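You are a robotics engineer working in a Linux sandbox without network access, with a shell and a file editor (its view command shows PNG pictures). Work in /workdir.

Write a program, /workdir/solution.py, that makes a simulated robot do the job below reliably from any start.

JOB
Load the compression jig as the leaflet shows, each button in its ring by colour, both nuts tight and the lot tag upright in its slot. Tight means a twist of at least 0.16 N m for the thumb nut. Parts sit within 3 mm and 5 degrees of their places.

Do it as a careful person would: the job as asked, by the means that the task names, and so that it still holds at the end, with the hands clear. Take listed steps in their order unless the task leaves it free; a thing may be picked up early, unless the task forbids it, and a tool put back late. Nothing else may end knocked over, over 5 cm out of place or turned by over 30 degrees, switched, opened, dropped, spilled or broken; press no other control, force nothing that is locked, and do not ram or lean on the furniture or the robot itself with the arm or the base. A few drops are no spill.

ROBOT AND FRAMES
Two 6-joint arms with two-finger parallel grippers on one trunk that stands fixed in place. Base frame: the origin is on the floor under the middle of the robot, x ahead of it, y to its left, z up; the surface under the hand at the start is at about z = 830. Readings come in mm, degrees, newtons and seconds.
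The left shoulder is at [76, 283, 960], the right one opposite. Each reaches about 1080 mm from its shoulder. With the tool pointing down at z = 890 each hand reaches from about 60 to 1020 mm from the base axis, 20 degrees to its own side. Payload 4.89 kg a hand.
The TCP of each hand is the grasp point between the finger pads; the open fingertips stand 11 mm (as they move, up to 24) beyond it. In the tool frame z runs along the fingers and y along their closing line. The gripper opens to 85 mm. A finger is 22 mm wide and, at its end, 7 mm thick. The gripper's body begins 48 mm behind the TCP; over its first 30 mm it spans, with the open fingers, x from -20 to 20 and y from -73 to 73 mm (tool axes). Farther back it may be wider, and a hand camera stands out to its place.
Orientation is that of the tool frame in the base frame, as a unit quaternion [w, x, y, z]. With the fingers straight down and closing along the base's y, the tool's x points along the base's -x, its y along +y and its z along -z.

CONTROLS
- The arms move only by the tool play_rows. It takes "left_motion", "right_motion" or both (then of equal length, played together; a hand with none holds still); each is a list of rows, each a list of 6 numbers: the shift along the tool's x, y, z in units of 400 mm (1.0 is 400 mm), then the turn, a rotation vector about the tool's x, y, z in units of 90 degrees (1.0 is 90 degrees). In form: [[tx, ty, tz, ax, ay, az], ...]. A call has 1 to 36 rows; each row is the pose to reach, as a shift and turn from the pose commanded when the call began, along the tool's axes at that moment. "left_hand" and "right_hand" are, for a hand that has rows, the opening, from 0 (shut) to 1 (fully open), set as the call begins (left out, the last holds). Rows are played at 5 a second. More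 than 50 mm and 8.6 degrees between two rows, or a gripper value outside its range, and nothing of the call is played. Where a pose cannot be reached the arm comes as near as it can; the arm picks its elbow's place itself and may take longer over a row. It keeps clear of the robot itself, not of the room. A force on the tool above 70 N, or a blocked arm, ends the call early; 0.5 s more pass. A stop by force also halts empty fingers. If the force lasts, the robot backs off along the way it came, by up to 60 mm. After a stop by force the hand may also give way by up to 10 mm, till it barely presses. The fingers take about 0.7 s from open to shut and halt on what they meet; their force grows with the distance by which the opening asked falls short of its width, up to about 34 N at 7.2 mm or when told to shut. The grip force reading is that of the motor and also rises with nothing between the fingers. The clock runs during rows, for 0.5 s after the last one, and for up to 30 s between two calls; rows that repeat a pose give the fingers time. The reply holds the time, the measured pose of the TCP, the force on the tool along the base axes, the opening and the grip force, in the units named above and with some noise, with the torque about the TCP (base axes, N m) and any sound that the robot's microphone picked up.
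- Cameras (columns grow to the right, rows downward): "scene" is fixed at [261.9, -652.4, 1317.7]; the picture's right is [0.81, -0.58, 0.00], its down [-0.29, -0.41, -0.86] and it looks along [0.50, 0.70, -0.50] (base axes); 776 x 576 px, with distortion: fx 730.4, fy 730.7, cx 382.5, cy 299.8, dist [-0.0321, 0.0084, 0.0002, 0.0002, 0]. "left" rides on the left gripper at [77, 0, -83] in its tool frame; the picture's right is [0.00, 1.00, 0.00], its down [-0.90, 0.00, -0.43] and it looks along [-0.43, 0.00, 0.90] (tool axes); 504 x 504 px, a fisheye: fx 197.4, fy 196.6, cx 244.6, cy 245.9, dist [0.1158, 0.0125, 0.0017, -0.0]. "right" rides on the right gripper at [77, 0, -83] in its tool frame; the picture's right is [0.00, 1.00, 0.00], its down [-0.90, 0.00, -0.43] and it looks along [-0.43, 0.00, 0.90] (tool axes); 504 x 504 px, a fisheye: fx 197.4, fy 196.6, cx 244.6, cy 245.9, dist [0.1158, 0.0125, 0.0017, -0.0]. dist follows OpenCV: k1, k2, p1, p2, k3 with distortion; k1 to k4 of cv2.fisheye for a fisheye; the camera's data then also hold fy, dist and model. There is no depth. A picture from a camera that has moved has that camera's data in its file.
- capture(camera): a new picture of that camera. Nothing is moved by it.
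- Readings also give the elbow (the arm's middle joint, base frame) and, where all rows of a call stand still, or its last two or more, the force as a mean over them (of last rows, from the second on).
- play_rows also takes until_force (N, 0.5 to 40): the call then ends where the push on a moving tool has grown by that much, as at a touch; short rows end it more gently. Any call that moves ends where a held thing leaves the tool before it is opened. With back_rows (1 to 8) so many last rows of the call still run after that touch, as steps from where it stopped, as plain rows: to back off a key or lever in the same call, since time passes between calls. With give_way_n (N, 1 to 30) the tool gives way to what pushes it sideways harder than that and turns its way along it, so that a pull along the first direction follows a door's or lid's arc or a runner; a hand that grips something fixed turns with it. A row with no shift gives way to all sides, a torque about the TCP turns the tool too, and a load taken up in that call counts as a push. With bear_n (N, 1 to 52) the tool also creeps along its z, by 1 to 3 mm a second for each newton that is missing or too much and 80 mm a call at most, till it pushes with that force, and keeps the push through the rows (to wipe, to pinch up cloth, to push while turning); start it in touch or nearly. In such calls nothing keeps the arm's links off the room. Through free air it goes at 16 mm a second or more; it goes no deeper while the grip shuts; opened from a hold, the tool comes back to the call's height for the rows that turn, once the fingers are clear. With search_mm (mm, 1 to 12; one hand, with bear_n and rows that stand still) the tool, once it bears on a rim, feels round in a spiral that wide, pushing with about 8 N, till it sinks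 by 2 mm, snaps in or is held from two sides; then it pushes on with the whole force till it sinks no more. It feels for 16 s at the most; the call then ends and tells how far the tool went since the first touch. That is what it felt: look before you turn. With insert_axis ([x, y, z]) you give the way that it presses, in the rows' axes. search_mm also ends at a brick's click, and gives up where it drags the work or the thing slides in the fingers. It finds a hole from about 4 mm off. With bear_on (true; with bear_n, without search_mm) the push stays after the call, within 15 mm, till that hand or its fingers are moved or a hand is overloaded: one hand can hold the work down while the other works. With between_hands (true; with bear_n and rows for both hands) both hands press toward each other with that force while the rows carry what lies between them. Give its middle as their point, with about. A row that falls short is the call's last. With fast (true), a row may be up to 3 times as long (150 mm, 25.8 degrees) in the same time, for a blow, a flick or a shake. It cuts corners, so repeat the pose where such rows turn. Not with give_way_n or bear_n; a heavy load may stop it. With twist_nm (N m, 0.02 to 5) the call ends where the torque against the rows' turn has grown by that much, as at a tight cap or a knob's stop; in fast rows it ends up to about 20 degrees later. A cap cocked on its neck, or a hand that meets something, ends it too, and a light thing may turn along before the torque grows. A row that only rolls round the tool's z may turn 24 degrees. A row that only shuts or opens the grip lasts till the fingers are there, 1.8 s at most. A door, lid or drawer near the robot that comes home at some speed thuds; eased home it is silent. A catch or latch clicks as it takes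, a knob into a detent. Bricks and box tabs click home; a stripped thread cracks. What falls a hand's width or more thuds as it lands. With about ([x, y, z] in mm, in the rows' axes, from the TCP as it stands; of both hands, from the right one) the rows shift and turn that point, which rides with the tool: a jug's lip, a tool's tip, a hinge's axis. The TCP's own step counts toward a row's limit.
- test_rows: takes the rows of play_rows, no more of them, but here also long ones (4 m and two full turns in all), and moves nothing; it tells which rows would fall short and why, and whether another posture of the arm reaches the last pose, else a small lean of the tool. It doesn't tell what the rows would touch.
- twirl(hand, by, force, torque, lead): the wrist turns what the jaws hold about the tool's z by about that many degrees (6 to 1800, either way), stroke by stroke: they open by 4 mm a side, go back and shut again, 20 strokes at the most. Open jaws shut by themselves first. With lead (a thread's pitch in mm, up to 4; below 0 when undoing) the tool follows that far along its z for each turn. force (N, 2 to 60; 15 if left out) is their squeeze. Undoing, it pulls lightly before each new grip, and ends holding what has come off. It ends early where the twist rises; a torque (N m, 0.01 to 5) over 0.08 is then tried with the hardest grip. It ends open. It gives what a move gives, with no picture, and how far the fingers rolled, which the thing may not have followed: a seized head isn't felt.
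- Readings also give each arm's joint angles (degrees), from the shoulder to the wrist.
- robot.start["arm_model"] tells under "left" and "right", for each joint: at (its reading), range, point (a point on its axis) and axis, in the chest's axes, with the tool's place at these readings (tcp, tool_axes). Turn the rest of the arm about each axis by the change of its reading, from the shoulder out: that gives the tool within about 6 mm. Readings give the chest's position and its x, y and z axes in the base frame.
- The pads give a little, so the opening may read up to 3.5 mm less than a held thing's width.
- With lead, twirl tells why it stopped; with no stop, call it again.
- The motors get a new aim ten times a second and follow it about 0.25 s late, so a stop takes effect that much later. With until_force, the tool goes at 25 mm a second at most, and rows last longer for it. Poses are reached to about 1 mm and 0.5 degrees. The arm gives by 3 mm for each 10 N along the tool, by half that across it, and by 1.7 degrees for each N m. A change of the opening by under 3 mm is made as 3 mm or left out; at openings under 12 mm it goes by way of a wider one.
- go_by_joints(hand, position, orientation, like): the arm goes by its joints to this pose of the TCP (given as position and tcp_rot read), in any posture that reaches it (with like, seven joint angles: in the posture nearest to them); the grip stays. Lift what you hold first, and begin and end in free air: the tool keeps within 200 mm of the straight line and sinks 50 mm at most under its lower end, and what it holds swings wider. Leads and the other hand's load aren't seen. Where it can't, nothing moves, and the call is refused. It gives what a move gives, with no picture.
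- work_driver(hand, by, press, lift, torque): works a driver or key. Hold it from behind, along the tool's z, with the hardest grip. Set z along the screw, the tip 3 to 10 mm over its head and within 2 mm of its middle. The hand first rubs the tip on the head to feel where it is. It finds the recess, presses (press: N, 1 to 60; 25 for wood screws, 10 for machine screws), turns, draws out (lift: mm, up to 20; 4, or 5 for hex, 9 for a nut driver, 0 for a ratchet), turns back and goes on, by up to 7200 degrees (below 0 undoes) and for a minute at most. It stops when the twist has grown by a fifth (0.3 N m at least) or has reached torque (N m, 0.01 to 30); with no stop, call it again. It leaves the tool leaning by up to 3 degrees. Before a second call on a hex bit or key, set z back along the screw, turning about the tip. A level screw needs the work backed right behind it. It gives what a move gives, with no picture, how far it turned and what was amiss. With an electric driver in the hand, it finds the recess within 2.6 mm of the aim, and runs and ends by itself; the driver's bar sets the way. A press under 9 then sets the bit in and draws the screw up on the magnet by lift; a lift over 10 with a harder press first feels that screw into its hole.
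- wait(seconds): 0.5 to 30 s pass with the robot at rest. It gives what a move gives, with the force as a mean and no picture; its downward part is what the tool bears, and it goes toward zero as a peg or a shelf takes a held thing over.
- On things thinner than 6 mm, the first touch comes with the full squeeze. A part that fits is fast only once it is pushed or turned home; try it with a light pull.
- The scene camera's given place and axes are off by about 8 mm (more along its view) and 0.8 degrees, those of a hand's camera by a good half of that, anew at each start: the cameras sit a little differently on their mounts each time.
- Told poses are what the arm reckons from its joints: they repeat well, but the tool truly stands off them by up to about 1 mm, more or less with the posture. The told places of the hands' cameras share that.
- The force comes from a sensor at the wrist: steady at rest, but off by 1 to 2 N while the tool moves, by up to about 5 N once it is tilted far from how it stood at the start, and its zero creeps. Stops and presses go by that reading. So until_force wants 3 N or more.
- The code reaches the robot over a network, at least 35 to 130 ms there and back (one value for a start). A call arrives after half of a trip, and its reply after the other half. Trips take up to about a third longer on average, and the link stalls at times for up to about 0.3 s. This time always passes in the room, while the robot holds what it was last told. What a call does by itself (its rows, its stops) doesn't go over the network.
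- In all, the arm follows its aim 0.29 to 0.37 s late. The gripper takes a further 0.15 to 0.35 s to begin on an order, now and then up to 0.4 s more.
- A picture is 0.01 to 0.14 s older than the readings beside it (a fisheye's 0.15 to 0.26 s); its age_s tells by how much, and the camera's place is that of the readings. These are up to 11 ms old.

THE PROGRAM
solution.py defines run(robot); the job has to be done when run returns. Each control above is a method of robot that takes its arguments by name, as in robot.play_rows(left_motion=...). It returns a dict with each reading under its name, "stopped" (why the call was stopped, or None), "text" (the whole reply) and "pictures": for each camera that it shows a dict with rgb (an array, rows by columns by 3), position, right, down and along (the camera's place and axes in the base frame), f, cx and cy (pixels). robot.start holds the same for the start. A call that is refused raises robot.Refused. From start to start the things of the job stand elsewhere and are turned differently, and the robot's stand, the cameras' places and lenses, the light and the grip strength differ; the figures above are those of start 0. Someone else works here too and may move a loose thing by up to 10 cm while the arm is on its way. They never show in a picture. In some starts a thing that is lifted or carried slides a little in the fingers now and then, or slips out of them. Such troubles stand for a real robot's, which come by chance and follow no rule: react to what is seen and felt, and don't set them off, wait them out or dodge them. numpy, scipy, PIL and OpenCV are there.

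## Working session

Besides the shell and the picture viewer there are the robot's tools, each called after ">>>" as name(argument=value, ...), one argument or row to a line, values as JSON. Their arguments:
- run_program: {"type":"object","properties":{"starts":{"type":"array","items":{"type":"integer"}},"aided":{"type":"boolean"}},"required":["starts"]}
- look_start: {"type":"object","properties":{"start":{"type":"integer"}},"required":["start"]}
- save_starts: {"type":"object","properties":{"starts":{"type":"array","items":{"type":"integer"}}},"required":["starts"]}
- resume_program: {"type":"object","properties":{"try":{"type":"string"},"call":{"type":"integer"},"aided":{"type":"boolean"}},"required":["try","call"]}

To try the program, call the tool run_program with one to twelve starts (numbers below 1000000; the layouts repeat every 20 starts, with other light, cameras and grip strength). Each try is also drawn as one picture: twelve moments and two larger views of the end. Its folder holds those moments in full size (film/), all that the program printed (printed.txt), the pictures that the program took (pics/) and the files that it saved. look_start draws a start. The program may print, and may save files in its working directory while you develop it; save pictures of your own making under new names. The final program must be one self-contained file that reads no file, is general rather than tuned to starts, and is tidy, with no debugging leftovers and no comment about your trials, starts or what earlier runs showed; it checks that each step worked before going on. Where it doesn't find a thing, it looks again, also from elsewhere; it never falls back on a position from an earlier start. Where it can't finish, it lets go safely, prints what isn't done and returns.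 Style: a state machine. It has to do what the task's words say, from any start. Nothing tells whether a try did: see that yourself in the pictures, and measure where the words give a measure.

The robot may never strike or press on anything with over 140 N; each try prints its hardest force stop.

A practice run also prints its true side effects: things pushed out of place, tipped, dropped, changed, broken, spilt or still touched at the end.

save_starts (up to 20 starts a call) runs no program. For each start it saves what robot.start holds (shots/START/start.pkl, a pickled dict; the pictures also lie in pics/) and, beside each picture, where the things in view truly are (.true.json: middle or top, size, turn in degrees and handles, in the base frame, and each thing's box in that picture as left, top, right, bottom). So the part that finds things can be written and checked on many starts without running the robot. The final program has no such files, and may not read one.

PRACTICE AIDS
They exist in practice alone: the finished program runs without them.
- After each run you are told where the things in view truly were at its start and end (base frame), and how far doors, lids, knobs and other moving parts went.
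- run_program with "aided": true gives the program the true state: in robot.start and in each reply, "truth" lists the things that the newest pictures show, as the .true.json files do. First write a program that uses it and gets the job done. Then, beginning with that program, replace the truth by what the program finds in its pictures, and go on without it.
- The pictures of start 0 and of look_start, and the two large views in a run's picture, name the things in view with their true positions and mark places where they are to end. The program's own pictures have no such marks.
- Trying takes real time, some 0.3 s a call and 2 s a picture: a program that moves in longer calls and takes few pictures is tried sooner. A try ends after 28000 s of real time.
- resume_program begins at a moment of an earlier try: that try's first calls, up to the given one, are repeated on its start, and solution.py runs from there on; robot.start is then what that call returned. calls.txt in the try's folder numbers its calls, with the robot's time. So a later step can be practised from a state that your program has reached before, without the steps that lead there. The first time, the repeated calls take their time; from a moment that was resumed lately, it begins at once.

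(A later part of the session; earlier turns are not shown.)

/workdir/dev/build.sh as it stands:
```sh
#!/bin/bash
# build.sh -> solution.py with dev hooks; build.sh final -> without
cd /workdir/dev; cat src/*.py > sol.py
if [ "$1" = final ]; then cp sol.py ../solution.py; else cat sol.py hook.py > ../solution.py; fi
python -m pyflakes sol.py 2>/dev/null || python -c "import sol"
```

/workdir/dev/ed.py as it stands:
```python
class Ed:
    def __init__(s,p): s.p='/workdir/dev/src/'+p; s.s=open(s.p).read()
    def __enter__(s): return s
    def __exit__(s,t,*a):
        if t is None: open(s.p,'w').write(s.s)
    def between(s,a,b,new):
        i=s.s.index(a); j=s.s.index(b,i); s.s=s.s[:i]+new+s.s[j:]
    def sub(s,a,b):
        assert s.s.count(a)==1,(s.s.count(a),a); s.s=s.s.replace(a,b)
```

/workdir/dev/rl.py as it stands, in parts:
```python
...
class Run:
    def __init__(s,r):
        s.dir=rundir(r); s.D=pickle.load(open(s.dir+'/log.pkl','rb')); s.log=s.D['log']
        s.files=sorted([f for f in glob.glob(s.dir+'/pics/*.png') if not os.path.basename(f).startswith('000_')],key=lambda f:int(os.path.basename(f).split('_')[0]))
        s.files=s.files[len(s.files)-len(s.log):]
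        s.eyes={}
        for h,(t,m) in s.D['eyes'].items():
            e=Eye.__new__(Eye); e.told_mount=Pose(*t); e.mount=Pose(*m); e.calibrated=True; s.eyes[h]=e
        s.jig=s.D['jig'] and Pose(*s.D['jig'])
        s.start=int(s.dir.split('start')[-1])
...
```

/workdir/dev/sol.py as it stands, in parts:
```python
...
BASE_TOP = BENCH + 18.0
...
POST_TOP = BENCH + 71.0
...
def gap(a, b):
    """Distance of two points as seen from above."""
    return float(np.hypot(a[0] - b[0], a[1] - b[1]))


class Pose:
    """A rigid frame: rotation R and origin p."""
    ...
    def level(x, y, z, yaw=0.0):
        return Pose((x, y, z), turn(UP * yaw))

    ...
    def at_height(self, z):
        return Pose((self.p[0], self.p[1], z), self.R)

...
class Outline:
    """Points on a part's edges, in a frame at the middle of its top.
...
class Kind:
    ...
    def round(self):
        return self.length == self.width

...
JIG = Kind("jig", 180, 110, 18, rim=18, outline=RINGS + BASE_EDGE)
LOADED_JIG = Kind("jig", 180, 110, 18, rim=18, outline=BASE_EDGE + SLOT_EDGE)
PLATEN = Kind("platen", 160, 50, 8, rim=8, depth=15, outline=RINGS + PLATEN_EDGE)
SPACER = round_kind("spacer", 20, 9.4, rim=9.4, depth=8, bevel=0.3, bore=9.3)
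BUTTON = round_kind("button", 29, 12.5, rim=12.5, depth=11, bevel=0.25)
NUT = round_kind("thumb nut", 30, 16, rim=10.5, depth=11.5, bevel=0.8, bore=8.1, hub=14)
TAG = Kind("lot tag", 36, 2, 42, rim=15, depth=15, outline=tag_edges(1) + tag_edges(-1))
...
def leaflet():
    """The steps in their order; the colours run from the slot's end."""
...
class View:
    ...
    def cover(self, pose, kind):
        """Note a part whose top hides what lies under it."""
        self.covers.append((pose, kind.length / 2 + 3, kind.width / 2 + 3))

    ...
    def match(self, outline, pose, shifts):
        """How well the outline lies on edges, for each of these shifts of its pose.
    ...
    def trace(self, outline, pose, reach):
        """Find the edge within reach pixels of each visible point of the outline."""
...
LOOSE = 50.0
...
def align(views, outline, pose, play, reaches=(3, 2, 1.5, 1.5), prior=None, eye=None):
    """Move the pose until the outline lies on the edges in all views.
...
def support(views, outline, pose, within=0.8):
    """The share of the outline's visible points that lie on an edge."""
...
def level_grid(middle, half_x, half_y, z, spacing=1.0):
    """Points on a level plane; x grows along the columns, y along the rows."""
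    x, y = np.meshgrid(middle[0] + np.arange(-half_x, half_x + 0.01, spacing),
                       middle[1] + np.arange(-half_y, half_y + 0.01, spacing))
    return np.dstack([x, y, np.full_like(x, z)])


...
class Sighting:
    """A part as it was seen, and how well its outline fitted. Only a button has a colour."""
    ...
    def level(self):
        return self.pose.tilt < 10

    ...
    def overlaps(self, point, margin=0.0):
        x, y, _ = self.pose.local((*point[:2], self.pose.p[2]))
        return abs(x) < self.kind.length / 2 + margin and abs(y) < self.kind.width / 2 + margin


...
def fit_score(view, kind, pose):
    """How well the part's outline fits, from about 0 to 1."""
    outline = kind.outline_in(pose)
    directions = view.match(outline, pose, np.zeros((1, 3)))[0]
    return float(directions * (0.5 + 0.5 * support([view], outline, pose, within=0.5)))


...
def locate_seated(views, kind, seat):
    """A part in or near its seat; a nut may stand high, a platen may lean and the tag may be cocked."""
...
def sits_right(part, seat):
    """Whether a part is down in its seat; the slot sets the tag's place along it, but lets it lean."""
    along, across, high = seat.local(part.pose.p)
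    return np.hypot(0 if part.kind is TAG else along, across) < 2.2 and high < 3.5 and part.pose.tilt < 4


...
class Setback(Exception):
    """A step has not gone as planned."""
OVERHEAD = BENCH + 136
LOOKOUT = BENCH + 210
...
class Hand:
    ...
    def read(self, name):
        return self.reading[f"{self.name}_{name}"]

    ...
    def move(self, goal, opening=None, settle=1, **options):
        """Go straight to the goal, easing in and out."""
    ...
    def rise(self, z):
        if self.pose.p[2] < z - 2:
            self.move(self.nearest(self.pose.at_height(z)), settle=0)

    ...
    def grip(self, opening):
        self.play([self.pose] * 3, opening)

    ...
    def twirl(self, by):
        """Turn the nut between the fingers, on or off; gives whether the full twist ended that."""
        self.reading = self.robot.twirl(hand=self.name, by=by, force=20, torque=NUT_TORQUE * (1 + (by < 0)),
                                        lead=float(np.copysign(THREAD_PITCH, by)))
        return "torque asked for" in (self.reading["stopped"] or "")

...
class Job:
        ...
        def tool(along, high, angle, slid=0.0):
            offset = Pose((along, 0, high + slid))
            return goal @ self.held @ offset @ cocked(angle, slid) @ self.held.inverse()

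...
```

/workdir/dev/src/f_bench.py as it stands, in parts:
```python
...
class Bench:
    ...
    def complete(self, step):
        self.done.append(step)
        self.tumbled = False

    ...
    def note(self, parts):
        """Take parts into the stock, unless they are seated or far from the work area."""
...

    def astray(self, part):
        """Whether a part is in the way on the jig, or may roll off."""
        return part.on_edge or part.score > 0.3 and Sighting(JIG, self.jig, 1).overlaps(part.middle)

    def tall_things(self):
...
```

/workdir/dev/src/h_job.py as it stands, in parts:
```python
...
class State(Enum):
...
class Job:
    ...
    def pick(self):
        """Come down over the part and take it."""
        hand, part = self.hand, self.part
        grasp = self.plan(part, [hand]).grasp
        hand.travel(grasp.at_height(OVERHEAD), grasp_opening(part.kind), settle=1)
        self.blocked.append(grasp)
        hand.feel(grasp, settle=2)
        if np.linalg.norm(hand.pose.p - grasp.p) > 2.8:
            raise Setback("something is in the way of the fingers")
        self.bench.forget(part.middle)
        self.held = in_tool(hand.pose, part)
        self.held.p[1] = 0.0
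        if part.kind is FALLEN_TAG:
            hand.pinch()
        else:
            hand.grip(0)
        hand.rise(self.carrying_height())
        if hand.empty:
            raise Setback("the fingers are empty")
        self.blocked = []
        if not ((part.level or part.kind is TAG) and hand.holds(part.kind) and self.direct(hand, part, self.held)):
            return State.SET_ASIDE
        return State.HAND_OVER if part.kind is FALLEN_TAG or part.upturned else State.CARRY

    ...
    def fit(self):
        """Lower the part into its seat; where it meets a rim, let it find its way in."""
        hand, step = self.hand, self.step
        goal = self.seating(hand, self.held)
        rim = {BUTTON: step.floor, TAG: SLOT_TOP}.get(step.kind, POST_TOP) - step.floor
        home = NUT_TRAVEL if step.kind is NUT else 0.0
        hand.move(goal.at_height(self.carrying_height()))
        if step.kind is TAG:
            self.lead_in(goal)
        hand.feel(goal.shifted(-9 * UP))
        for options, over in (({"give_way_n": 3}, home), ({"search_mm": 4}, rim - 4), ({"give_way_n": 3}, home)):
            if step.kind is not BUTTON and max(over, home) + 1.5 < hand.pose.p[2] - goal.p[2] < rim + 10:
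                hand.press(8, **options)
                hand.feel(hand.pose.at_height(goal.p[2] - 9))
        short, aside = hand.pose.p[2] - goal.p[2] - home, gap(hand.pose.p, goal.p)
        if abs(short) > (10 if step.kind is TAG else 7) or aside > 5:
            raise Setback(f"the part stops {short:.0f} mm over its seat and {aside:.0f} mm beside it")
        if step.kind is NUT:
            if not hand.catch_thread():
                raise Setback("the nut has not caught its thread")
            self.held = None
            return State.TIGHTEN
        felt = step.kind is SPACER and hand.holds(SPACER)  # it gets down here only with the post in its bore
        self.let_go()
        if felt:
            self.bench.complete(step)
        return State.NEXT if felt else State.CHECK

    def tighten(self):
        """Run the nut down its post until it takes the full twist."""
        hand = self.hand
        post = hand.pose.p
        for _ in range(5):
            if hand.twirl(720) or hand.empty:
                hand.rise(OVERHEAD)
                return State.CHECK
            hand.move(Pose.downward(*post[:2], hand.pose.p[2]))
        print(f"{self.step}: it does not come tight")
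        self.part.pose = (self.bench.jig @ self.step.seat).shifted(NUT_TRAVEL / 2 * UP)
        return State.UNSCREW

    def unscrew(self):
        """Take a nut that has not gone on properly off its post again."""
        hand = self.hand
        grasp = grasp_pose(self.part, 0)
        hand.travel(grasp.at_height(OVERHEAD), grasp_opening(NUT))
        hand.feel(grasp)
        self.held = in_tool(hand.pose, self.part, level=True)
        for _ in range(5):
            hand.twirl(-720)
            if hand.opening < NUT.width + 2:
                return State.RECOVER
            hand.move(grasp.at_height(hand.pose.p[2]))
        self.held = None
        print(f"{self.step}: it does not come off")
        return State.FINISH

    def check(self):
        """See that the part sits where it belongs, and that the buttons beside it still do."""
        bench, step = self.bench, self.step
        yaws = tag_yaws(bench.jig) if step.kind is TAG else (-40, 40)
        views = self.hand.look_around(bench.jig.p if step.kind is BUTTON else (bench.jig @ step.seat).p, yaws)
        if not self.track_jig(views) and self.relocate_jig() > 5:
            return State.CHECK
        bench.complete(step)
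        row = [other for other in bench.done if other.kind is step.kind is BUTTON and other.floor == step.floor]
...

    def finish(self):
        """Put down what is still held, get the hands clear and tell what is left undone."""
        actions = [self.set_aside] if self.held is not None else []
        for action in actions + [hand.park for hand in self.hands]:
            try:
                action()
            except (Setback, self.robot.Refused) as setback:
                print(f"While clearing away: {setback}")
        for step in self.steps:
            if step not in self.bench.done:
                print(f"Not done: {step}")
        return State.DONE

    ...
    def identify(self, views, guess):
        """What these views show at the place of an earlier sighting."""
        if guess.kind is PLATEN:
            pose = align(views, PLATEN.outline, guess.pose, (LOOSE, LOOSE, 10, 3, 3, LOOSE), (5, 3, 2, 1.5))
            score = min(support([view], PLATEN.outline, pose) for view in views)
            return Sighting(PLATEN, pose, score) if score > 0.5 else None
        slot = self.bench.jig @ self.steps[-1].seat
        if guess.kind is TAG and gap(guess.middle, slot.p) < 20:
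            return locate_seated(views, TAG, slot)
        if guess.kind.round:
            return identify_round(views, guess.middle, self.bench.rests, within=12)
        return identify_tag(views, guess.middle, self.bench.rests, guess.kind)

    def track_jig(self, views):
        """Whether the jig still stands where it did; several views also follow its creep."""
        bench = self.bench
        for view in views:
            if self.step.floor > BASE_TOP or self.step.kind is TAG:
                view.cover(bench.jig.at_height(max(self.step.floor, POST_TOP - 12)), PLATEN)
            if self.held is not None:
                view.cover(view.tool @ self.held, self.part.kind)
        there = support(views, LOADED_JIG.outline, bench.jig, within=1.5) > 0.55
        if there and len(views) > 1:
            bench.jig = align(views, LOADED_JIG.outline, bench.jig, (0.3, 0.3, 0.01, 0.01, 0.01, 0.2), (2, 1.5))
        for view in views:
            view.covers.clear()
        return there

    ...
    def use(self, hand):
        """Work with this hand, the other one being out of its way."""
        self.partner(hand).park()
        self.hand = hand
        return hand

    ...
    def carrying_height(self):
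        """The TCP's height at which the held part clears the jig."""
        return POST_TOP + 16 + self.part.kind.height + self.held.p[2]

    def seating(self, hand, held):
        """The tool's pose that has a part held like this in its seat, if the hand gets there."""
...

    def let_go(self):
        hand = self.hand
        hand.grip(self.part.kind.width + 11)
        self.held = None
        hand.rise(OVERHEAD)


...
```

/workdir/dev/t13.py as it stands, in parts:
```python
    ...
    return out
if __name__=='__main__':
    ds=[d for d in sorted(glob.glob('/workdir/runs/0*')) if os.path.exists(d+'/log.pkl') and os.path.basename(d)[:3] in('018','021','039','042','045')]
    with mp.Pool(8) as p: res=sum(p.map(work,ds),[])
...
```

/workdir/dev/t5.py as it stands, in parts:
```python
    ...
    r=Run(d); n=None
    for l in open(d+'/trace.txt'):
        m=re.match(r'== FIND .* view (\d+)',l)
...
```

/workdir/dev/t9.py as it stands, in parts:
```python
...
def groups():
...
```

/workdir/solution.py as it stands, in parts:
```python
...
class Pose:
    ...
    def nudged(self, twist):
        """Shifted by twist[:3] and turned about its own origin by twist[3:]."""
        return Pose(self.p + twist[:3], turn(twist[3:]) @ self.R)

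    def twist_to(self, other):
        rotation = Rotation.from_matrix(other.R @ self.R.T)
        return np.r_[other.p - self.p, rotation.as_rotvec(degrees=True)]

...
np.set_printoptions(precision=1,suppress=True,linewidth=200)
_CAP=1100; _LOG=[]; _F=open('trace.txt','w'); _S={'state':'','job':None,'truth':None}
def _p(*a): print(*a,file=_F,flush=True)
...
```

```bash
cd /workdir/dev
cat > t16.py <<'E'
from rl import *
import re, multiprocessing as mp
KINDS={k.name:k for k in (SPACER,BUTTON,PLATEN,NUT,TAG)}
def cases(d):
    r=Run(d); steps=leaflet(); out=[]
    view=None; state=None
    lines=open(d+'/trace.txt').read().split('\n')
    for n,l in enumerate(lines):
        m=re.match(r'== (\w+) .* view (\d+) cpu',l)
        if m: state,view=m.group(1),int(m.group(2))
        m=re.match(r'    jig (True|False) ([\d.]+) \[\s*([-\d.]+)\s+([-\d.]+)\s*\] ([-\d.]+)',l)
        if m and state in('CARRY','CHECK'):
            jig=Pose.level(float(m.group(3)),float(m.group(4)),BASE_TOP,float(m.group(5)))
            e=r.log[view]; step=steps[e['step']]
            cnt=1 if state=='CARRY' else 3 if step.kind is TAG and d>'/workdir/runs/043' else 2
            vs=[r.view(i) for i in range(view,view+cnt)]
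            for v in vs:
                if step.floor>BASE_TOP or step.kind is TAG: v.cover(jig.at_height(max(step.floor,POST_TOP-12)),PLATEN)
                if e['held'] is not None and state=='CARRY': v.cover(v.tool@Pose(*e['held']),KINDS[e['kind']])
            if not (r.start==80 and view>55): out.append((state,step,jig,vs))
            state=None
    return out
def sub(o,m):
    return Outline(o.points[m],o.tangents[m],o.line[m],o.weight[m],o.facing[m])
O=LOADED_JIG.outline; LONG=sub(O,abs(O.tangents[:,0])>.5); SHORT=sub(O,abs(O.tangents[:,1])>.5)
SH=[(0,0),(4,0),(-4,0),(8,0),(-8,0),(14,0),(-14,0),(25,0),(-25,0),(0,4),(0,-4),(0,10),(0,-10)]
def work(d):
    res=[]
    for state,step,jig,vs in cases(d):
        res.append((d[-11:],state,step.kind.name,vs[0].n,[[support(vs,o,jig@Pose((*s,0)),within=1.5) for o in (O,LONG,SHORT)] for s in SH]))
    return res
DS=[d for d in sorted(glob.glob('/workdir/runs/0*')) if os.path.exists(d+'/log.pkl') and os.path.basename(d)[:3] in('042','045')]
if __name__=='__main__':
    with mp.Pool(2) as p: res=sum(p.map(work,DS),[])
    for st in('CARRY','CHECK'):
        for kn in KINDS:
            a=np.array([x[4] for x in res if x[1]==st and x[2]==kn])
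            if not len(a): continue
            m=a[:,:,1:].min(2)
            print(st,kn,len(a),'true: all min %.2f'%a[:,0,0].min(),'dir pct0,5,50',np.percentile(m[:,0],[0,5,50]),'| shifted max',m[:,1:].max(0),'pass@.5',(m[:,1:]>.5).mean().round(3),'old',(a[:,1:,0]>.55).mean().round(2))
E
time python t16.py
```

```text
CARRY spacer 47 true: all min 0.05 dir pct0,5,50 [0.   0.06 0.93] | shifted max [1.   0.91 0.92 0.91 0.86 0.91 0.8  0.74 0.85 0.9  0.9  0.75] pass@.5 0.291 old 0.76
CARRY button 66 true: all min 0.87 dir pct0,5,50 [0.82 0.87 1.  ] | shifted max [0.95 0.86 0.86 0.91 0.9  0.86 0.86 0.88 0.72 0.81 0.73 0.79] pass@.5 0.24 old 0.81
CARRY platen 22 true: all min 0.37 dir pct0,5,50 [0.14 0.15 0.91] | shifted max [0.91 0.68 0.55 0.5  0.59 0.64 0.77 0.42 0.73 0.83 0.36 0.5 ] pass@.5 0.114 old 0.66
CARRY thumb nut 22 true: all min 0.10 dir pct0,5,50 [0.03 0.15 0.97] | shifted max [0.95 0.82 0.85 0.81 0.64 0.88 0.71 0.88 0.86 0.69 0.89 0.65] pass@.5 0.409 old 0.79
CARRY lot tag 11 true: all min 0.22 dir pct0,5,50 [0.   0.11 0.87] | shifted max [0.61 0.8  0.72 0.7  0.79 0.6  0.6  0.69 0.77 0.76 0.67 0.58] pass@.5 0.311 old 0.71
CHECK button 68 true: all min 0.30 dir pct0,5,50 [0.22 0.88 0.97] | shifted max [0.69 0.77 0.57 0.7  0.51 0.65 0.83 0.66 0.85 0.85 0.62 0.69] pass@.5 0.311 old 0.87
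CHECK platen 22 true: all min 0.92 dir pct0,5,50 [0.9  0.94 0.97] | shifted max [0.58 0.7  0.5  0.64 0.72 0.77 0.62 0.62 0.8  0.7  0.63 0.55] pass@.5 0.288 old 0.86
CHECK thumb nut 22 true: all min 0.91 dir pct0,5,50 [0.89 0.91 0.98] | shifted max [0.88 0.85 0.68 0.63 0.78 0.78 0.78 0.76 0.73 0.78 0.63 0.69] pass@.5 0.462 old 0.84
CHECK lot tag 11 true: all min 0.92 dir pct0,5,50 [0.85 0.87 0.92] | shifted max [0.76 0.82 0.76 0.64 0.84 0.68 0.6  0.6  0.74 0.81 0.71 0.73] pass@.5 0.409 old 0.86
real	0m7.721s
user	0m13.669s
sys	0m0.495s
```

```bash
cd /workdir/dev; cat > t17.py <<'E'
from t16 import *
G=level_grid((0,0),60,60,0,1.5).reshape(-1,3); near=np.linalg.norm(G,axis=1)<2.3; far=np.linalg.norm(G,axis=1)>3.5
def work(d):
    res=[]
    for state,step,jig,vs in cases(d):
        sc=np.mean([v.match(O,jig,G) for v in vs],0)
        rot=[np.mean([v.match(O,jig@Pose.level(0,0,0,a),G[::3]) for v in vs],0).max() for a in(-15,-5,5,15)]
        res.append((d[-11:],state,step.kind.name,vs[0].n,sc[near].max(),sc[far].max(),np.linalg.norm(G[sc.argmax()]),max(rot),support(vs,O,jig,1.5)))
    return res
if __name__=='__main__':
    with mp.Pool(2) as p: res=sum(p.map(work,DS),[])
    for st in('CARRY','CHECK'):
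        for kn in KINDS:
            a=np.array([x[4:] for x in res if x[1]==st and x[2]==kn])
            if len(a): print(st,kn,len(a),'near',np.percentile(a[:,0],[0,5,50]),'far',np.percentile(a[:,1],[50,95,100]),'argmax>2.3:',(a[:,2]>2.3).sum(),'rot',a[:,3].max().round(2))
    for x in res:
        if x[6]>2.3 or x[8]<.6: print(x[:4],np.array(x[4:]))
E
time python t17.py
```

```text
CARRY spacer 47 near [0.01 0.24 0.77] far [0.5  0.73 0.83] argmax>2.3: 4 rot 0.65
CARRY button 66 near [0.73 0.77 0.88] far [0.57 0.77 0.78] argmax>2.3: 0 rot 0.56
CARRY platen 22 near [0.11 0.24 0.89] far [0.67 0.77 0.78] argmax>2.3: 3 rot 0.7
CARRY thumb nut 22 near [-0.05  0.15  0.81] far [0.51 0.67 0.68] argmax>2.3: 2 rot 0.62
CARRY lot tag 11 near [-0.06 -0.06  0.56] far [0.39 0.47 0.47] argmax>2.3: 2 rot 0.47
CHECK button 68 near [0.02 0.69 0.77] far [0.46 0.52 0.53] argmax>2.3: 2 rot 0.47
CHECK platen 22 near [0.67 0.69 0.75] far [0.42 0.47 0.47] argmax>2.3: 0 rot 0.44
CHECK thumb nut 22 near [0.72 0.72 0.76] far [0.47 0.63 0.67] argmax>2.3: 0 rot 0.45
CHECK lot tag 11 near [0.56 0.57 0.61] far [0.34 0.53 0.54] argmax>2.3: 0 rot 0.45
('042_start45', 'CARRY', 'spacer', 31) [ 0.05  0.24 65.19  0.25  0.18]
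('042_start45', 'CARRY', 'platen', 51) [ 0.21  0.52 43.19  0.55  0.46]
('042_start45', 'CHECK', 'button', 77) [ 0.05  0.2  63.07  0.31  0.36]
('042_start45', 'CARRY', 'thumb nut', 95) [ 0.13  0.33 15.    0.27  0.48]
('042_start45', 'CARRY', 'lot tag', 107) [-0.06  0.26 55.34  0.31  0.22]
('042_start58', 'CARRY', 'spacer', 31) [ 0.01  0.26 60.3   0.24  0.05]
('042_start58', 'CARRY', 'platen', 51) [ 0.11  0.44 57.02  0.54  0.37]
('042_start58', 'CARRY', 'spacer', 61) [0.88 0.83 3.   0.65 0.52]
('042_start58', 'CHECK', 'button', 76) [ 0.02  0.17 18.31  0.24  0.3 ]
('042_start58', 'CARRY', 'thumb nut', 94) [-0.05  0.17 54.08  0.25  0.1 ]
('042_start58', 'CARRY', 'lot tag', 106) [-0.06  0.36 56.04  0.47  0.39]
('045_start67', 'CARRY', 'platen', 64) [0.9  0.78 3.   0.57 0.87]
('045_start80', 'CARRY', 'spacer', 55) [ 0.06  0.64 15.    0.44  0.1 ]
real	0m14.909s
user	0m26.225s
sys	0m0.929s
```

```bash
cd /workdir/dev; cat > t18.py <<'E'
from rl import *
import re, multiprocessing as mp
DS=[d for d in sorted(glob.glob('/workdir/runs/0*')) if os.path.exists(d+'/log.pkl') and os.path.basename(d)[:3] in('039','042','045')]
def work(d):
    r=Run(d); out=[]; view=None
    for l in open(d+'/trace.txt'):
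        m=re.match(r'== (\w+) .* view (\d+) cpu',l)
        if m: view=int(m.group(2))
        m=re.match(r'  part platen\s+\[\s*([-\d.]+)\s+([-\d.]+)\s+([-\d.]+)\s*\] tilt \d+ yaw ([-\d.]+)',l)
        if m:
            x,y,z,yaw=map(float,m.groups()); vs=[r.view(view),r.view(view+1)]
            row=[]
            for s in [(0,0),(8,0),(0,8),(20,12),(36,0),(0,-70),(70,40)]:
                g=Pose.level(x,y,z+4,yaw)@Pose((*s,0))
                pose=align(vs,PLATEN.outline,g,(LOOSE,LOOSE,10,3,3,LOOSE),(5,3,2,1.5))
                row.append((min(support([v],PLATEN.outline,pose) for v in vs),min(fit_score(v,PLATEN,pose) for v in vs),gap(pose.p,(x,y))))
            out.append(row)
    return out
if __name__=='__main__':
    with mp.Pool(2) as p: a=np.array(sum(p.map(work,DS),[]))
    print(len(a)); good=a[...,2]<2
    for k,n in enumerate(('support','fit')): print(n,'true',np.percentile(a[...,k][good],[0,5,50]),'false',np.percentile(a[...,k][~good],[50,90,99,100]),good.sum(0))
E
python t18.py
```

```text
34
support true [0.3  0.32 0.96] false [0.18 0.6  0.64 0.65] [34 11  0  0  0  0  0]
fit true [0.22 0.26 0.35] false [0.05 0.19 0.24 0.27] [34 11  0  0  0  0  0]
```

```bash
cd /workdir/dev; echo "    print(np.sort(a[:,0,0]))" >> t18.py; python t18.py | tail -2
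python - <<'E'
from ed import Ed
with Ed('g_hand.py') as e:
    e.between('''    @property
    def empty(self):''','    def spare_reach','''    def grips(self, kind):
        """Whether such a part may be between the fingers, if perhaps askew."""
        return self.opening > max(1, kind.width - 8)

    def holds(self, kind):
        """Whether the fingers stand as far apart as such a part is wide."""
        return self.grips(kind) and -3.5 < self.opening - kind.width < 2.5

''')
E
grep -n "empty" src/*.py
```

```text
fit true [0.22 0.26 0.35] false [0.05 0.19 0.24 0.27] [34 11  0  0  0  0  0]
[0.89 0.9  0.91 0.93 0.93 0.94 0.95 0.95 0.95 0.96 0.96 0.96 0.96 0.96 0.96 0.96 0.96 0.96 0.96 0.96 0.96 0.96 0.96 0.96 0.96 0.96 0.96 0.97 0.97 0.97 0.97 0.97 0.97 0.98]
src/h_job.py:142:        if hand.empty:
src/h_job.py:143:            raise Setback("the fingers are empty")
src/h_job.py:243:            if hand.twirl(720) or hand.empty:
src/h_job.py:307:        if hand.empty:
```

```bash
cd /workdir/dev; grep -A6 "== PICK .platen" ../runs/045_start62/trace.txt | head -8 | cut -c1-120; grep -A6 "== PICK .thumb" ../runs/045_start62/trace.txt | head -7 | cut -c1-120;  cp -r src src_045
python - <<'E'
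from ed import Ed
with Ed('f_bench.py') as e:
    e.sub('''    def astray(self, part):
        """Whether a part is in the way on the jig, or may roll off."""
        return part.on_edge or part.score > 0.3 and Sighting(JIG, self.jig, 1).overlaps(part.middle)
''','''    def on_jig(self, point, margin=0.0):
        return Sighting(JIG, self.jig, 1).overlaps(point, margin)

    def astray(self, part):
        """Whether a part is in the way on the jig, or may roll off."""
        return part.on_edge or part.score > 0.3 and self.on_jig(part.middle)

    def buttons(self, floor):
        """The steps of the buttons that have been set on this floor."""
        return [step for step in self.done if step.kind is BUTTON and abs(step.floor - floor) < 1]
''')
with Ed('h_job.py') as e:
    e.sub('''        hand.rise(self.carrying_height())
        if hand.empty:
            raise Setback("the fingers are empty")
        self.blocked = []
''','''        if not hand.grips(part.kind):
            raise Setback("the part is not between the fingers")
        self.lift()
        self.blocked = []
''')
    e.sub('if hand.twirl(720) or hand.empty:','if hand.twirl(720) or not hand.grips(NUT):')
    e.sub('''felt = step.kind is SPACER and hand.holds(SPACER)  # it gets down here only with the post in its bore''',
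          '''felt = step.kind is SPACER and hand.holds(SPACER) and abs(short) < 3  # the post must be in its bore''')
    e.between('''        bench.complete(step)
        row = [other''','''    def finish(self):''','''        bench.complete(step)
        following = State.NEXT
        to_see = bench.buttons(step.floor) if step.kind is BUTTON else [step]
        while to_see:
            other = to_see.pop()
            seat = bench.jig @ other.seat
            seen = locate_seated(views, other.kind, seat)
            there = seen.score > (0.19 if other.kind is SPACER else 0.25)
            if there and sits_right(seen, seat):
                continue
            print(f"{other}: it does not sit right")
            bench.done.remove(other)
            if not there:
                self.lost_at, following = seat.p, State.SEARCH
                to_see += bench.buttons(other.floor - BUTTON.height) if other.kind is PLATEN else []
            elif other.kind is NUT:
                self.part, following = seen, State.UNSCREW
            else:
                bench.note([Sighting(other.kind, seen.pose, 1, other.colour)])
        return following

    def recover(self):
        """Get the hand clear, with or without its part, and look for a part that has got away."""
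        hand = self.hand
        if self.step is None:
            hand.rise(LOOKOUT)
            return State.SURVEY
        if self.held is None:
            hand.rise(OVERHEAD)
            return State.FIND
        hand.grip(0)
        if not hand.grips(self.part.kind):
            self.let_go()  # the fingers may have shut on something else
            if self.bench.on_jig(hand.pose.p, 20):
                return State.CHECK
            self.lost_at = hand.pose.p
            return State.SEARCH
        self.use(hand)
        self.lift()
        upright = self.part.kind is self.step.kind and self.part.level and not self.part.upturned
        again = self.visits[self.step, State.RECOVER] % 2 and upright and self.seating(hand, self.held)
        return State.CARRY if again else State.SET_ASIDE

''')
    e.sub('return Sighting(PLATEN, pose, score) if score > 0.5 else None','return Sighting(PLATEN, pose, score) if score > 0.72 else None')
    e.sub('''        there = support(views, LOADED_JIG.outline, bench.jig, within=1.5) > 0.55
''','''        shifts = level_grid((0, 0), 30, 30, 0, 1.5).reshape(-1, 3)
        scores = np.mean([view.match(LOADED_JIG.outline, bench.jig, shifts) for view in views], axis=0)
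        there = scores.max() > 0.45 and np.linalg.norm(shifts[scores.argmax()]) < 2.5
''')
    e.sub('''    def let_go(self):''','''    def lift(self):
        """Raise the held part; off the jig slowly, so as to let go of what is stuck there."""
        hand, height = self.hand, self.carrying_height()
        if self.bench.on_jig(hand.pose.p) and hand.pose.p[2] < height - 5:
            if hand.move(hand.pose.at_height(height), until_force=10):
                self.let_go()
                raise Setback("the part is stuck on the jig")
        hand.rise(height)

    def let_go(self):''')
E
./build.sh; sed -n '/def relocate_jig/,/return gap/p' src/h_job.py; cat exp12.py; cat exp8.py
```

```text
== PICK [platen at +0 mm, 12 mm over the base] view 57 cpu 102
   161 play_ l [772.9 -62.2 966. ] w 64.5 F [ 0.1  0.6 -0.2]   
   162 play_ l [773.2 -62.9 859.5] w 64.5 F [ 0.1  0.2 -0.2] {'until_force': 4.0}  
   163 play_ l [773.1 -62.9 859.7] w 50.0 F [ 0.  -0.1 -0.2]   
   164 play_ l [773.4 -63.1 929.9] w 50.0 F [ 0.6 -0.2 -5.2]   
  held [-0.2  0.   5.6] tilt 0.1
== CARRY [platen at +0 mm, 12 mm over the base] view 57 cpu 102
--
== PICK [thumb nut at -66 mm, 41 mm over the base] view 88 cpu 105
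   280 play_ r [ 815.3 -303.   966.5] w 44.0 F [-0.3  0.1  0.4]   
   281 play_ r [ 816.  -303.3  857.9] w 44.0 F [ 0.  -0.2  1.2] {'until_force': 4.0}  
   282 play_ r [ 816.  -303.2  858.1] w 30.0 F [ 0.  -0.1  0.9]   
   283 play_ r [ 815.6 -303.2  944.7] w 30.0 F [ 0.1 -0.4 -0.8]   
  held [ 0.6  0.  12. ] tilt 0.3
== SET_ASIDE [thumb nut at -66 mm, 41 mm over the base] view 88 cpu 106
    def relocate_jig(self):
        """Look at the jig from both sides, past what the hand holds; gives how far it has been moved."""
        before = self.bench.jig
        opening = 85 if self.held is None else None
        views = [self.hand.look_from(before.p + (0, y, 0), LOOKOUT - 30, 0, opening) for y in (-130, 130)]
        if not self.track_jig(views):
            places = level_grid((0, 0), 100, 100, 0, 20).reshape(-1, 3)
            poses = [before @ Pose.level(*place, yaw) for place in places for yaw in range(-40, 41, 4)]
            self.bench.jig = locate(views, LOADED_JIG, poses, 10).pose.at_height(BASE_TOP)
            if not self.track_jig(views):
                self.bench.jig = before
                raise Setback("the jig is not to be seen")
        return gap(before.p, self.bench.jig.p)

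# dev: pretend the jig was moved
import os as _os
if int(_os.getcwd().split('start')[-1]) in (58,45):
    _seen=set()
    def _shake(name,steps):
        f=getattr(Job,name)
        def g(self):
            k=self.steps.index(self.step)
            if k in steps and (name,k) not in _seen:
                _seen.add((name,k)); _p('SHAKE from',self.bench.jig.p,self.bench.jig.yaw); self.bench.jig=self.bench.jig@Pose.level(*steps[k])
            return f(self)
        setattr(Job,name,g)
    _shake('carry',{1:(60,-50,0,15),5:(-70,20,0,-8),12:(10,80,0,0),14:(-40,-40,0,5)}); _shake('check',{9:(30,60,0,10)})
def run(robot):
    R=_Robot(robot); j=resumed(R,RUN); _S['job']=j
    r=rl_survey(j,RUN)
    j.bench.done=[s for i,s in enumerate(j.steps) if i not in TODO]
    j.lost_at=LOST and np.array(LOST)
    j.visits[None,State.SURVEY]=0
    j.survey=lambda: State.NEXT
    try: j.run()
    finally: _p('END cpu %.0f'%_tm.process_time()); dump(j)
```

```bash
cd /workdir/dev
cat > exp15.py <<'E'

# dev: drop parts at chosen moments
import os as _os
_DROPS={
 63:{0:('fit',30),2:('fit',55),5:('fit',25),7:('fit',45),12:('fit',20)},
 64:{1:('fit',62),3:('carry',.85),6:('carry',.95),11:('fit',30),13:('carry',.9)},
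 65:{0:('carry',.9),4:('fit',25),8:('fit',45),12:('carry',.97),14:('fit',30)},
 68:{1:('fit',20),5:('carry',.5),9:('carry',.9),13:('fit',14),14:('carry',.9)},
 69:{2:('carry',.5),5:('fit',50),6:('fit',42),10:('fit',15),12:('carry',.5)},
}.get(int(_os.getcwd().split('start')[-1]),{})
_dropped=set()
def _drop(name):
    f=getattr(Job,name)
    def g(self):
        k=self.steps.index(self.step)
        if k in _DROPS and _DROPS[k][0]==name and k not in _dropped:
            _dropped.add(k); h=self.hand; goal=self.seating(h,self.held); a=_DROPS[k][1]
            _p('== DROP [%s] %s %s'%(self.step,name,a))
            top=goal.at_height(self.carrying_height())
            if name=='fit': h.move(top); h.move(goal.at_height(min(goal.p[2]+a,top.p[2])),settle=0)
            else: h.move(h.pose.nudged(h.pose.twist_to(top)*a),settle=0)
            h.grip(self.part.kind.width+5); h.grip(0)
            raise Setback('dropped on purpose')
        return f(self)
    setattr(Job,name,g)
_drop('carry'); _drop('fit')
E
./build.sh; cat exp15.py >> ../solution.py; sed -i 's/^_CAP=1100/_CAP=1100/' ../solution.py
```

```text
(no output)
```

>>> run_program(
  starts=[80,63,64,65,68,69],
  aided=true,
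)

```text
start 80: the program ran to its end; ended at 1172 s after 396 calls; force stops 0; side effects: none; picture: runs/046_start80/film.png
truly, at the start (base frame, mm): compression jig middle [764.0, 113.0, 865.0], turned 171.0 degrees; steel spacer middle [878.0, 507.0, 835.0], turned 15.0 degrees; steel spacer middle [579.0, 216.0, 835.0], turned 25.0 degrees; test button middle [792.0, 414.0, 844.0], turned -121.0 degrees; test button middle [718.0, 396.0, 844.0], turned -78.0 degrees; test button middle [618.0, 437.0, 844.0], turned -105.0 degrees; platen middle [703.0, -87.0, 850.0], turned -92.0 degrees; steel spacer middle [626.0, 126.0, 835.0], turned -8.0 degrees; steel spacer middle [637.0, 181.0, 835.0], turned 152.0 degrees; test button middle [712.0, 276.0, 842.0], turned -163.0 degrees; test button middle [849.0, 331.0, 836.0], turned 19.0 degrees; test button middle [760.0, 471.0, 844.0], turned -78.0 degrees; platen middle [791.0, -89.0, 850.0], turned -92.0 degrees; lot tag middle [795.0, -215.0, 859.0], turned -2.0 degrees; thumb nut middle [541.0, -285.0, 838.0], turned -32.0 degrees; thumb nut middle [677.0, -308.0, 838.0], turned -74.0 degrees
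truly, at the end (base frame, mm): compression jig middle [764.0, 113.0, 865.0], turned 171.0 degrees; platen middle [765.0, 113.0, 864.0], turned 171.0 degrees; steel spacer middle [699.0, 123.0, 873.0], turned -48.0 degrees; test button middle [764.0, 113.0, 875.0], turned -11.0 degrees; test button middle [728.0, 119.0, 875.0], turned -88.0 degrees; platen middle [764.0, 113.0, 885.0], turned 171.0 degrees; lot tag middle [832.0, 148.0, 869.0], turned -9.0 degrees; thumb nut middle [829.0, 102.0, 898.0], turned -12.0 degrees; thumb nut middle [699.0, 124.0, 898.0], turned -99.0 degrees; parts board middle [711.0, 394.0, 834.0], turned -78.0 degrees
lot tag at -62 mm, 0 mm over the base: it does not sit right

start 63: the program ran to its end; ended at 794 s after 330 calls; force stops 0; side effects: none; picture: runs/046_start63/film.png
truly, at the start (base frame, mm): compression jig middle [715.0, 61.0, 865.0], turned -13.0 degrees; steel spacer middle [570.0, 194.0, 835.0], turned 132.0 degrees; steel spacer middle [649.0, 217.0, 843.0], turned -133.0 degrees; test button middle [773.0, 329.0, 844.0], turned 163.0 degrees; test button middle [704.0, 317.0, 844.0], turned -100.0 degrees; test button middle [609.0, 390.0, 836.0], turned 112.0 degrees; platen middle [720.0, -151.0, 850.0], turned -92.0 degrees; steel spacer middle [575.0, 254.0, 835.0], turned 94.0 degrees; steel spacer middle [675.0, 435.0, 835.0], turned -18.0 degrees; test button middle [732.0, 197.0, 844.0], turned -176.0 degrees; test button middle [824.0, 184.0, 844.0], turned 31.0 degrees; test button middle [887.0, 363.0, 836.0], turned -179.0 degrees; platen middle [808.0, -155.0, 850.0], turned -92.0 degrees; lot tag middle [811.0, -280.0, 859.0], turned -2.0 degrees; thumb nut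 middle [556.0, -210.0, 838.0], turned -155.0 degrees; thumb nut middle [617.0, -293.0, 838.0], turned -84.0 degrees
truly, at the end (base frame, mm): compression jig middle [715.0, 61.0, 865.0], turned -13.0 degrees; steel spacer middle [651.0, 75.0, 873.0], turned -65.0 degrees; test button middle [679.0, 69.0, 854.0], turned 118.0 degrees; platen middle [715.0, 61.0, 885.0], turned 168.0 degrees; steel spacer middle [780.0, 46.0, 873.0], turned 74.0 degrees; steel spacer middle [651.0, 76.0, 853.0], turned 7.0 degrees; test button middle [681.0, 69.0, 875.0], turned -99.0 degrees; test button middle [715.0, 61.0, 875.0], turned -23.0 degrees; test button middle [750.0, 53.0, 875.0], turned -172.0 degrees; platen middle [715.0, 61.0, 864.0], turned 167.0 degrees; thumb nut middle [556.0, -210.0, 838.0], turned -155.0 degrees; thumb nut middle [651.0, 76.0, 905.0], turned -110.0 degrees; parts board middle [740.0, 290.0, 834.0], turned -90.0 degrees
spacer at -66 mm, 0 mm over the base: dropped on purpose
pink button at -36 mm, 0 mm over the base: dropped on purpose
platen at +0 mm, 12 mm over the base: dropped on purpose
spacer at +66 mm, 20 mm over the base: dropped on purpose
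thumb nut at -66 mm, 41 mm over the base: dropped on purpose
thumb nut at -66 mm, 41 mm over the base: it does not sit right
thumb nut at -66 mm, 41 mm over the base: it does not come off
Not done: thumb nut at -66 mm, 41 mm over the base
Not done: thumb nut at +66 mm, 41 mm over the base
Not done: lot tag at -62 mm, 0 mm over the base

start 64: the program ran to its end; ended at 1447 s after 555 calls; force stops 0; side effects: sj nut1 is still touched; picture: runs/046_start64/film.png
truly, at the start (base frame, mm): compression jig middle [628.0, 16.0, 865.0], turned -170.0 degrees; steel spacer middle [559.0, 387.0, 835.0], turned 63.0 degrees; steel spacer middle [611.0, 303.0, 843.0], turned -98.0 degrees; test button middle [737.0, 270.0, 841.0], turned 27.0 degrees; test button middle [587.0, 202.0, 844.0], turned 92.0 degrees; test button middle [726.0, 432.0, 836.0], turned -140.0 degrees; platen middle [604.0, -180.0, 850.0], turned -90.0 degrees; steel spacer middle [772.0, 183.0, 835.0], turned -26.0 degrees; steel spacer middle [377.0, 153.0, 835.0], turned -170.0 degrees; test button middle [677.0, 127.0, 843.0], turned 83.0 degrees; test button middle [726.0, 177.0, 844.0], turned 73.0 degrees; test button middle [736.0, 339.0, 841.0], turned 45.0 degrees; platen middle [692.0, -180.0, 850.0], turned -90.0 degrees; lot tag middle [700.0, -305.0, 859.0], turned 0.0 degrees; thumb nut middle [520.0, -392.0, 838.0], turned 87.0 degrees; thumb nut middle [584.0, -395.0, 838.0], turned -65.0 degrees
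truly, at the end (base frame, mm): compression jig middle [628.0, 16.0, 865.0], turned -170.0 degrees; steel spacer middle [693.0, 28.0, 873.0], turned 172.0 degrees; steel spacer middle [563.0, 5.0, 853.0], turned -85.0 degrees; test button middle [663.0, 22.0, 854.0], turned -9.0 degrees; test button middle [628.0, 16.0, 854.0], turned 45.0 degrees; test button middle [594.0, 10.0, 854.0], turned 179.0 degrees; platen middle [628.0, 16.0, 864.0], turned 10.0 degrees; steel spacer middle [693.0, 28.0, 853.0], turned -35.0 degrees; steel spacer middle [564.0, 5.0, 873.0], turned 150.0 degrees; test button middle [664.0, 22.0, 875.0], turned 141.0 degrees; test button middle [628.0, 16.0, 875.0], turned 154.0 degrees; test button middle [593.0, 9.0, 875.0], turned 17.0 degrees; platen middle [628.0, 16.0, 885.0], turned 10.0 degrees; lot tag middle [700.0, -305.0, 859.0], turned 0.0 degrees; thumb nut middle [693.0, 28.0, 898.0], turned 68.0 degrees; thumb nut middle [520.0, 21.0, 1021.0], turned 1.0 degrees
spacer at +66 mm, 0 mm over the base: dropped on purpose
white button at +0 mm, 0 mm over the base: the part is not between the fingers
white button at +0 mm, 0 mm over the base: dropped on purpose
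white button at +0 mm, 0 mm over the base: it does not sit right
spacer at -66 mm, 20 mm over the base: dropped on purpose
spacer at -66 mm, 20 mm over the base: it does not sit right
spacer at -66 mm, 20 mm over the base: something is in the way of the fingers
platen at +0 mm, 33 mm over the base: dropped on purpose
thumb nut at +66 mm, 41 mm over the base: dropped on purpose
thumb nut at +66 mm, 41 mm over the base: it does not sit right
thumb nut at +66 mm, 41 mm over the base: it found no way there; nothing moved
thumb nut at +66 mm, 41 mm over the base: it found no way there; nothing moved
thumb nut at +66 mm, 41 mm over the base: it found no way there; nothing moved
thumb nut at +66 mm, 41 mm over the base: it found no way there; nothing moved
thumb nut at +66 mm, 41 mm over the base: it found no way there; nothing moved
thumb nut at +66 mm, 41 mm over the base: it found no way there; nothing moved
thumb nut at +66 mm, 41 mm over the base: it found no way there; nothing moved
thumb nut at +66 mm, 41 mm over the base: it found no way there; nothing moved
thumb nut at +66 mm, 41 mm over the base: it found no way there; nothing moved
thumb nut at +66 mm, 41 mm over the base: it found no way there; nothing moved
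thumb nut at +66 mm, 41 mm over the base: it found no way there; nothing moved
thumb nut at +66 mm, 41 mm over the base: it found no way there; nothing moved
thumb nut at +66 mm, 41 mm over the base: it found no way there; nothing moved
thumb nut at +66 mm, 41 mm over the base: it found no way there; nothing moved
thumb nut at +66 mm, 41 mm over the base: giving up at RECOVER
While clearing away: it found no way there; nothing moved
While clearing away: it found no way there; nothing moved
Not done: thumb nut at +66 mm, 41 mm over the base
Not done: lot tag at -62 mm, 0 mm over the base

start 65: the program ran to its end; ended at 1404 s after 468 calls; force stops 0; side effects: none; picture: runs/046_start65/film.png
truly, at the start (base frame, mm): compression jig middle [548.0, 27.0, 865.0], turned -171.0 degrees; steel spacer middle [682.0, 219.0, 835.0], turned 119.0 degrees; steel spacer middle [713.0, 124.0, 835.0], turned 133.0 degrees; test button middle [571.0, 289.0, 844.0], turned -69.0 degrees; test button middle [514.0, 260.0, 844.0], turned -146.0 degrees; test button middle [660.0, 434.0, 836.0], turned -87.0 degrees; platen middle [563.0, -194.0, 850.0], turned -83.0 degrees; steel spacer middle [707.0, 65.0, 835.0], turned 41.0 degrees; steel spacer middle [469.0, 347.0, 843.0], turned 51.0 degrees; test button middle [542.0, 208.0, 844.0], turned -69.0 degrees; test button middle [594.0, 228.0, 844.0], turned -69.0 degrees; test button middle [518.0, 376.0, 844.0], turned -145.0 degrees; platen middle [650.0, -182.0, 850.0], turned -83.0 degrees; lot tag middle [674.0, -305.0, 859.0], turned 7.0 degrees; thumb nut middle [376.0, -157.0, 838.0], turned -52.0 degrees; thumb nut middle [673.0, -405.0, 838.0], turned 89.0 degrees
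truly, at the end (base frame, mm): compression jig middle [548.0, 27.0, 865.0], turned -171.0 degrees; test button middle [584.0, 33.0, 854.0], turned -91.0 degrees; test button middle [549.0, 27.0, 854.0], turned -167.0 degrees; test button middle [512.0, 22.0, 854.0], turned -95.0 degrees; platen middle [548.0, 27.0, 864.0], turned 9.0 degrees; steel spacer middle [483.0, 17.0, 853.0], turned 29.0 degrees; steel spacer middle [483.0, 17.0, 873.0], turned 130.0 degrees; test button middle [583.0, 33.0, 875.0], turned -94.0 degrees; test button middle [548.0, 28.0, 875.0], turned -90.0 degrees; test button middle [512.0, 22.0, 875.0], turned -165.0 degrees; platen middle [548.0, 27.0, 885.0], turned 9.0 degrees; lot tag middle [602.0, 82.0, 869.0], turned 9.0 degrees; thumb nut middle [483.0, 17.0, 898.0], turned -102.0 degrees; thumb nut middle [613.0, 37.0, 898.0], turned 7.0 degrees; parts board middle [512.0, 266.0, 834.0], turned -69.0 degrees; parts board middle [602.0, -214.0, 840.0], turned -83.0 degrees
spacer at -66 mm, 0 mm over the base: dropped on purpose
spacer at -66 mm, 0 mm over the base: it does not sit right
blue button at +36 mm, 0 mm over the base: dropped on purpose
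blue button at +36 mm, 0 mm over the base: it does not sit right
spacer at -66 mm, 20 mm over the base: the part is not between the fingers
red button at -36 mm, 20 mm over the base: dropped on purpose
thumb nut at -66 mm, 41 mm over the base: dropped on purpose
thumb nut at -66 mm, 41 mm over the base: it does not sit right
lot tag at -62 mm, 0 mm over the base: dropped on purpose

start 68: the program ran to its end; ended at 1436 s after 622 calls; force stops 0; side effects: none; picture: runs/046_start68/film.png
truly, at the start (base frame, mm): compression jig middle [708.0, 97.0, 865.0], turned 57.0 degrees; steel spacer middle [868.0, 100.0, 835.0], turned -38.0 degrees; steel spacer middle [532.0, 207.0, 835.0], turned 30.0 degrees; test button middle [843.0, 382.0, 844.0], turned -99.0 degrees; test button middle [770.0, 363.0, 844.0], turned -90.0 degrees; test button middle [804.0, 520.0, 836.0], turned 172.0 degrees; platen middle [738.0, -175.0, 850.0], turned -89.0 degrees; steel spacer middle [725.0, 420.0, 843.0], turned -107.0 degrees; steel spacer middle [475.0, 335.0, 835.0], turned -17.0 degrees; test button middle [770.0, 298.0, 844.0], turned -90.0 degrees; test button middle [843.0, 211.0, 836.0], turned -63.0 degrees; test button middle [818.0, 445.0, 844.0], turned -100.0 degrees; platen middle [826.0, -174.0, 850.0], turned -89.0 degrees; lot tag middle [836.0, -299.0, 859.0], turned 1.0 degrees; thumb nut middle [538.0, -209.0, 838.0], turned 92.0 degrees; thumb nut middle [718.0, -306.0, 846.0], turned -123.0 degrees
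truly, at the end (base frame, mm): compression jig middle [708.0, 97.0, 865.0], turned 58.0 degrees; steel spacer middle [673.0, 41.0, 873.0], turned 19.0 degrees; steel spacer middle [743.0, 152.0, 873.0], turned 38.0 degrees; test button middle [688.0, 67.0, 854.0], turned -122.0 degrees; test button middle [708.0, 98.0, 854.0], turned -62.0 degrees; test button middle [727.0, 128.0, 854.0], turned -130.0 degrees; platen middle [708.0, 97.0, 864.0], turned 58.0 degrees; steel spacer middle [672.0, 42.0, 853.0], turned -31.0 degrees; steel spacer middle [743.0, 153.0, 853.0], turned 12.0 degrees; test button middle [689.0, 67.0, 875.0], turned -33.0 degrees; test button middle [707.0, 97.0, 875.0], turned -32.0 degrees; test button middle [727.0, 128.0, 875.0], turned -113.0 degrees; platen middle [763.0, -48.0, 839.0], turned -13.0 degrees; lot tag middle [836.0, -299.0, 859.0], turned 1.0 degrees; thumb nut middle [538.0, -209.0, 838.0], turned 92.0 degrees; thumb nut middle [718.0, -306.0, 846.0], turned -123.0 degrees
spacer at +66 mm, 0 mm over the base: dropped on purpose
platen at +0 mm, 12 mm over the base: dropped on purpose
platen at +0 mm, 12 mm over the base: something is in the way of the fingers
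platen at +0 mm, 12 mm over the base: something is in the way of the fingers
platen at +0 mm, 12 mm over the base: something is in the way of the fingers
platen at +0 mm, 12 mm over the base: something is in the way of the fingers
platen at +0 mm, 12 mm over the base: something is in the way of the fingers
platen at +0 mm, 12 mm over the base: something is in the way of the fingers
platen at +0 mm, 12 mm over the base: something is in the way of the fingers
yellow button at +0 mm, 20 mm over the base: dropped on purpose
yellow button at +0 mm, 20 mm over the base: it does not sit right
platen at +0 mm, 33 mm over the base: something is in the way of the fingers
platen at +0 mm, 33 mm over the base: something is in the way of the fingers
platen at +0 mm, 33 mm over the base: something is in the way of the fingers
platen at +0 mm, 33 mm over the base: something is in the way of the fingers
platen at +0 mm, 33 mm over the base: something is in the way of the fingers
platen at +0 mm, 33 mm over the base: something is in the way of the fingers
platen at +0 mm, 33 mm over the base: something is in the way of the fingers
platen at +0 mm, 33 mm over the base: something is in the way of the fingers
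platen at +0 mm, 33 mm over the base: something is in the way of the fingers
platen at +0 mm, 33 mm over the base: something is in the way of the fingers
platen at +0 mm, 33 mm over the base: something is in the way of the fingers
platen at +0 mm, 33 mm over the base: something is in the way of the fingers
platen at +0 mm, 33 mm over the base: giving up at PICK
Not done: platen at +0 mm, 33 mm over the base
Not done: thumb nut at -66 mm, 41 mm over the base
Not done: thumb nut at +66 mm, 41 mm over the base
Not done: lot tag at -62 mm, 0 mm over the base

start 69: the program ran to its end; ended at 1538 s after 516 calls; force stops 0; side effects: none; picture: runs/046_start69/film.png
truly, at the start (base frame, mm): compression jig middle [728.0, 83.0, 865.0], turned -88.0 degrees; steel spacer middle [616.0, 189.0, 835.0], turned -77.0 degrees; steel spacer middle [630.0, 108.0, 835.0], turned -55.0 degrees; test button middle [774.0, 338.0, 844.0], turned 127.0 degrees; test button middle [720.0, 340.0, 844.0], turned -94.0 degrees; test button middle [559.0, 385.0, 836.0], turned -133.0 degrees; platen middle [604.0, -126.0, 850.0], turned -90.0 degrees; steel spacer middle [818.0, 284.0, 835.0], turned -96.0 degrees; steel spacer middle [475.0, 157.0, 835.0], turned -145.0 degrees; test button middle [698.0, 275.0, 844.0], turned -90.0 degrees; test button middle [774.0, 277.0, 844.0], turned -176.0 degrees; test button middle [670.0, 537.0, 836.0], turned -16.0 degrees; platen middle [692.0, -125.0, 850.0], turned -90.0 degrees; lot tag middle [701.0, -250.0, 859.0], turned 0.0 degrees; thumb nut middle [481.0, -170.0, 838.0], turned -95.0 degrees; thumb nut middle [742.0, -343.0, 838.0], turned 30.0 degrees
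truly, at the end (base frame, mm): compression jig middle [728.0, 83.0, 865.0], turned -88.0 degrees; platen middle [728.0, 83.0, 885.0], turned -88.0 degrees; steel spacer middle [725.0, 149.0, 873.0], turned 135.0 degrees; steel spacer middle [725.0, 148.0, 853.0], turned 86.0 degrees; platen middle [728.0, 83.0, 864.0], turned -88.0 degrees; lot tag middle [680.0, 143.0, 869.0], turned -88.0 degrees; thumb nut middle [725.0, 149.0, 898.0], turned -107.0 degrees; thumb nut middle [731.0, 17.0, 898.0], turned -112.0 degrees; parts board middle [690.0, 340.0, 834.0], turned -90.0 degrees; parts board middle [641.0, -150.0, 840.0], turned -90.0 degrees
pink button at -36 mm, 0 mm over the base: dropped on purpose
platen at +0 mm, 12 mm over the base: dropped on purpose
spacer at -66 mm, 20 mm over the base: dropped on purpose
green button at +36 mm, 20 mm over the base: the part is not between the fingers
green button at +36 mm, 20 mm over the base: dropped on purpose
thumb nut at -66 mm, 41 mm over the base: dropped on purpose
thumb nut at +66 mm, 41 mm over the base: stopped in row 3 (right hand): the held thing left the tool; the commanded pose is now the measured one
```

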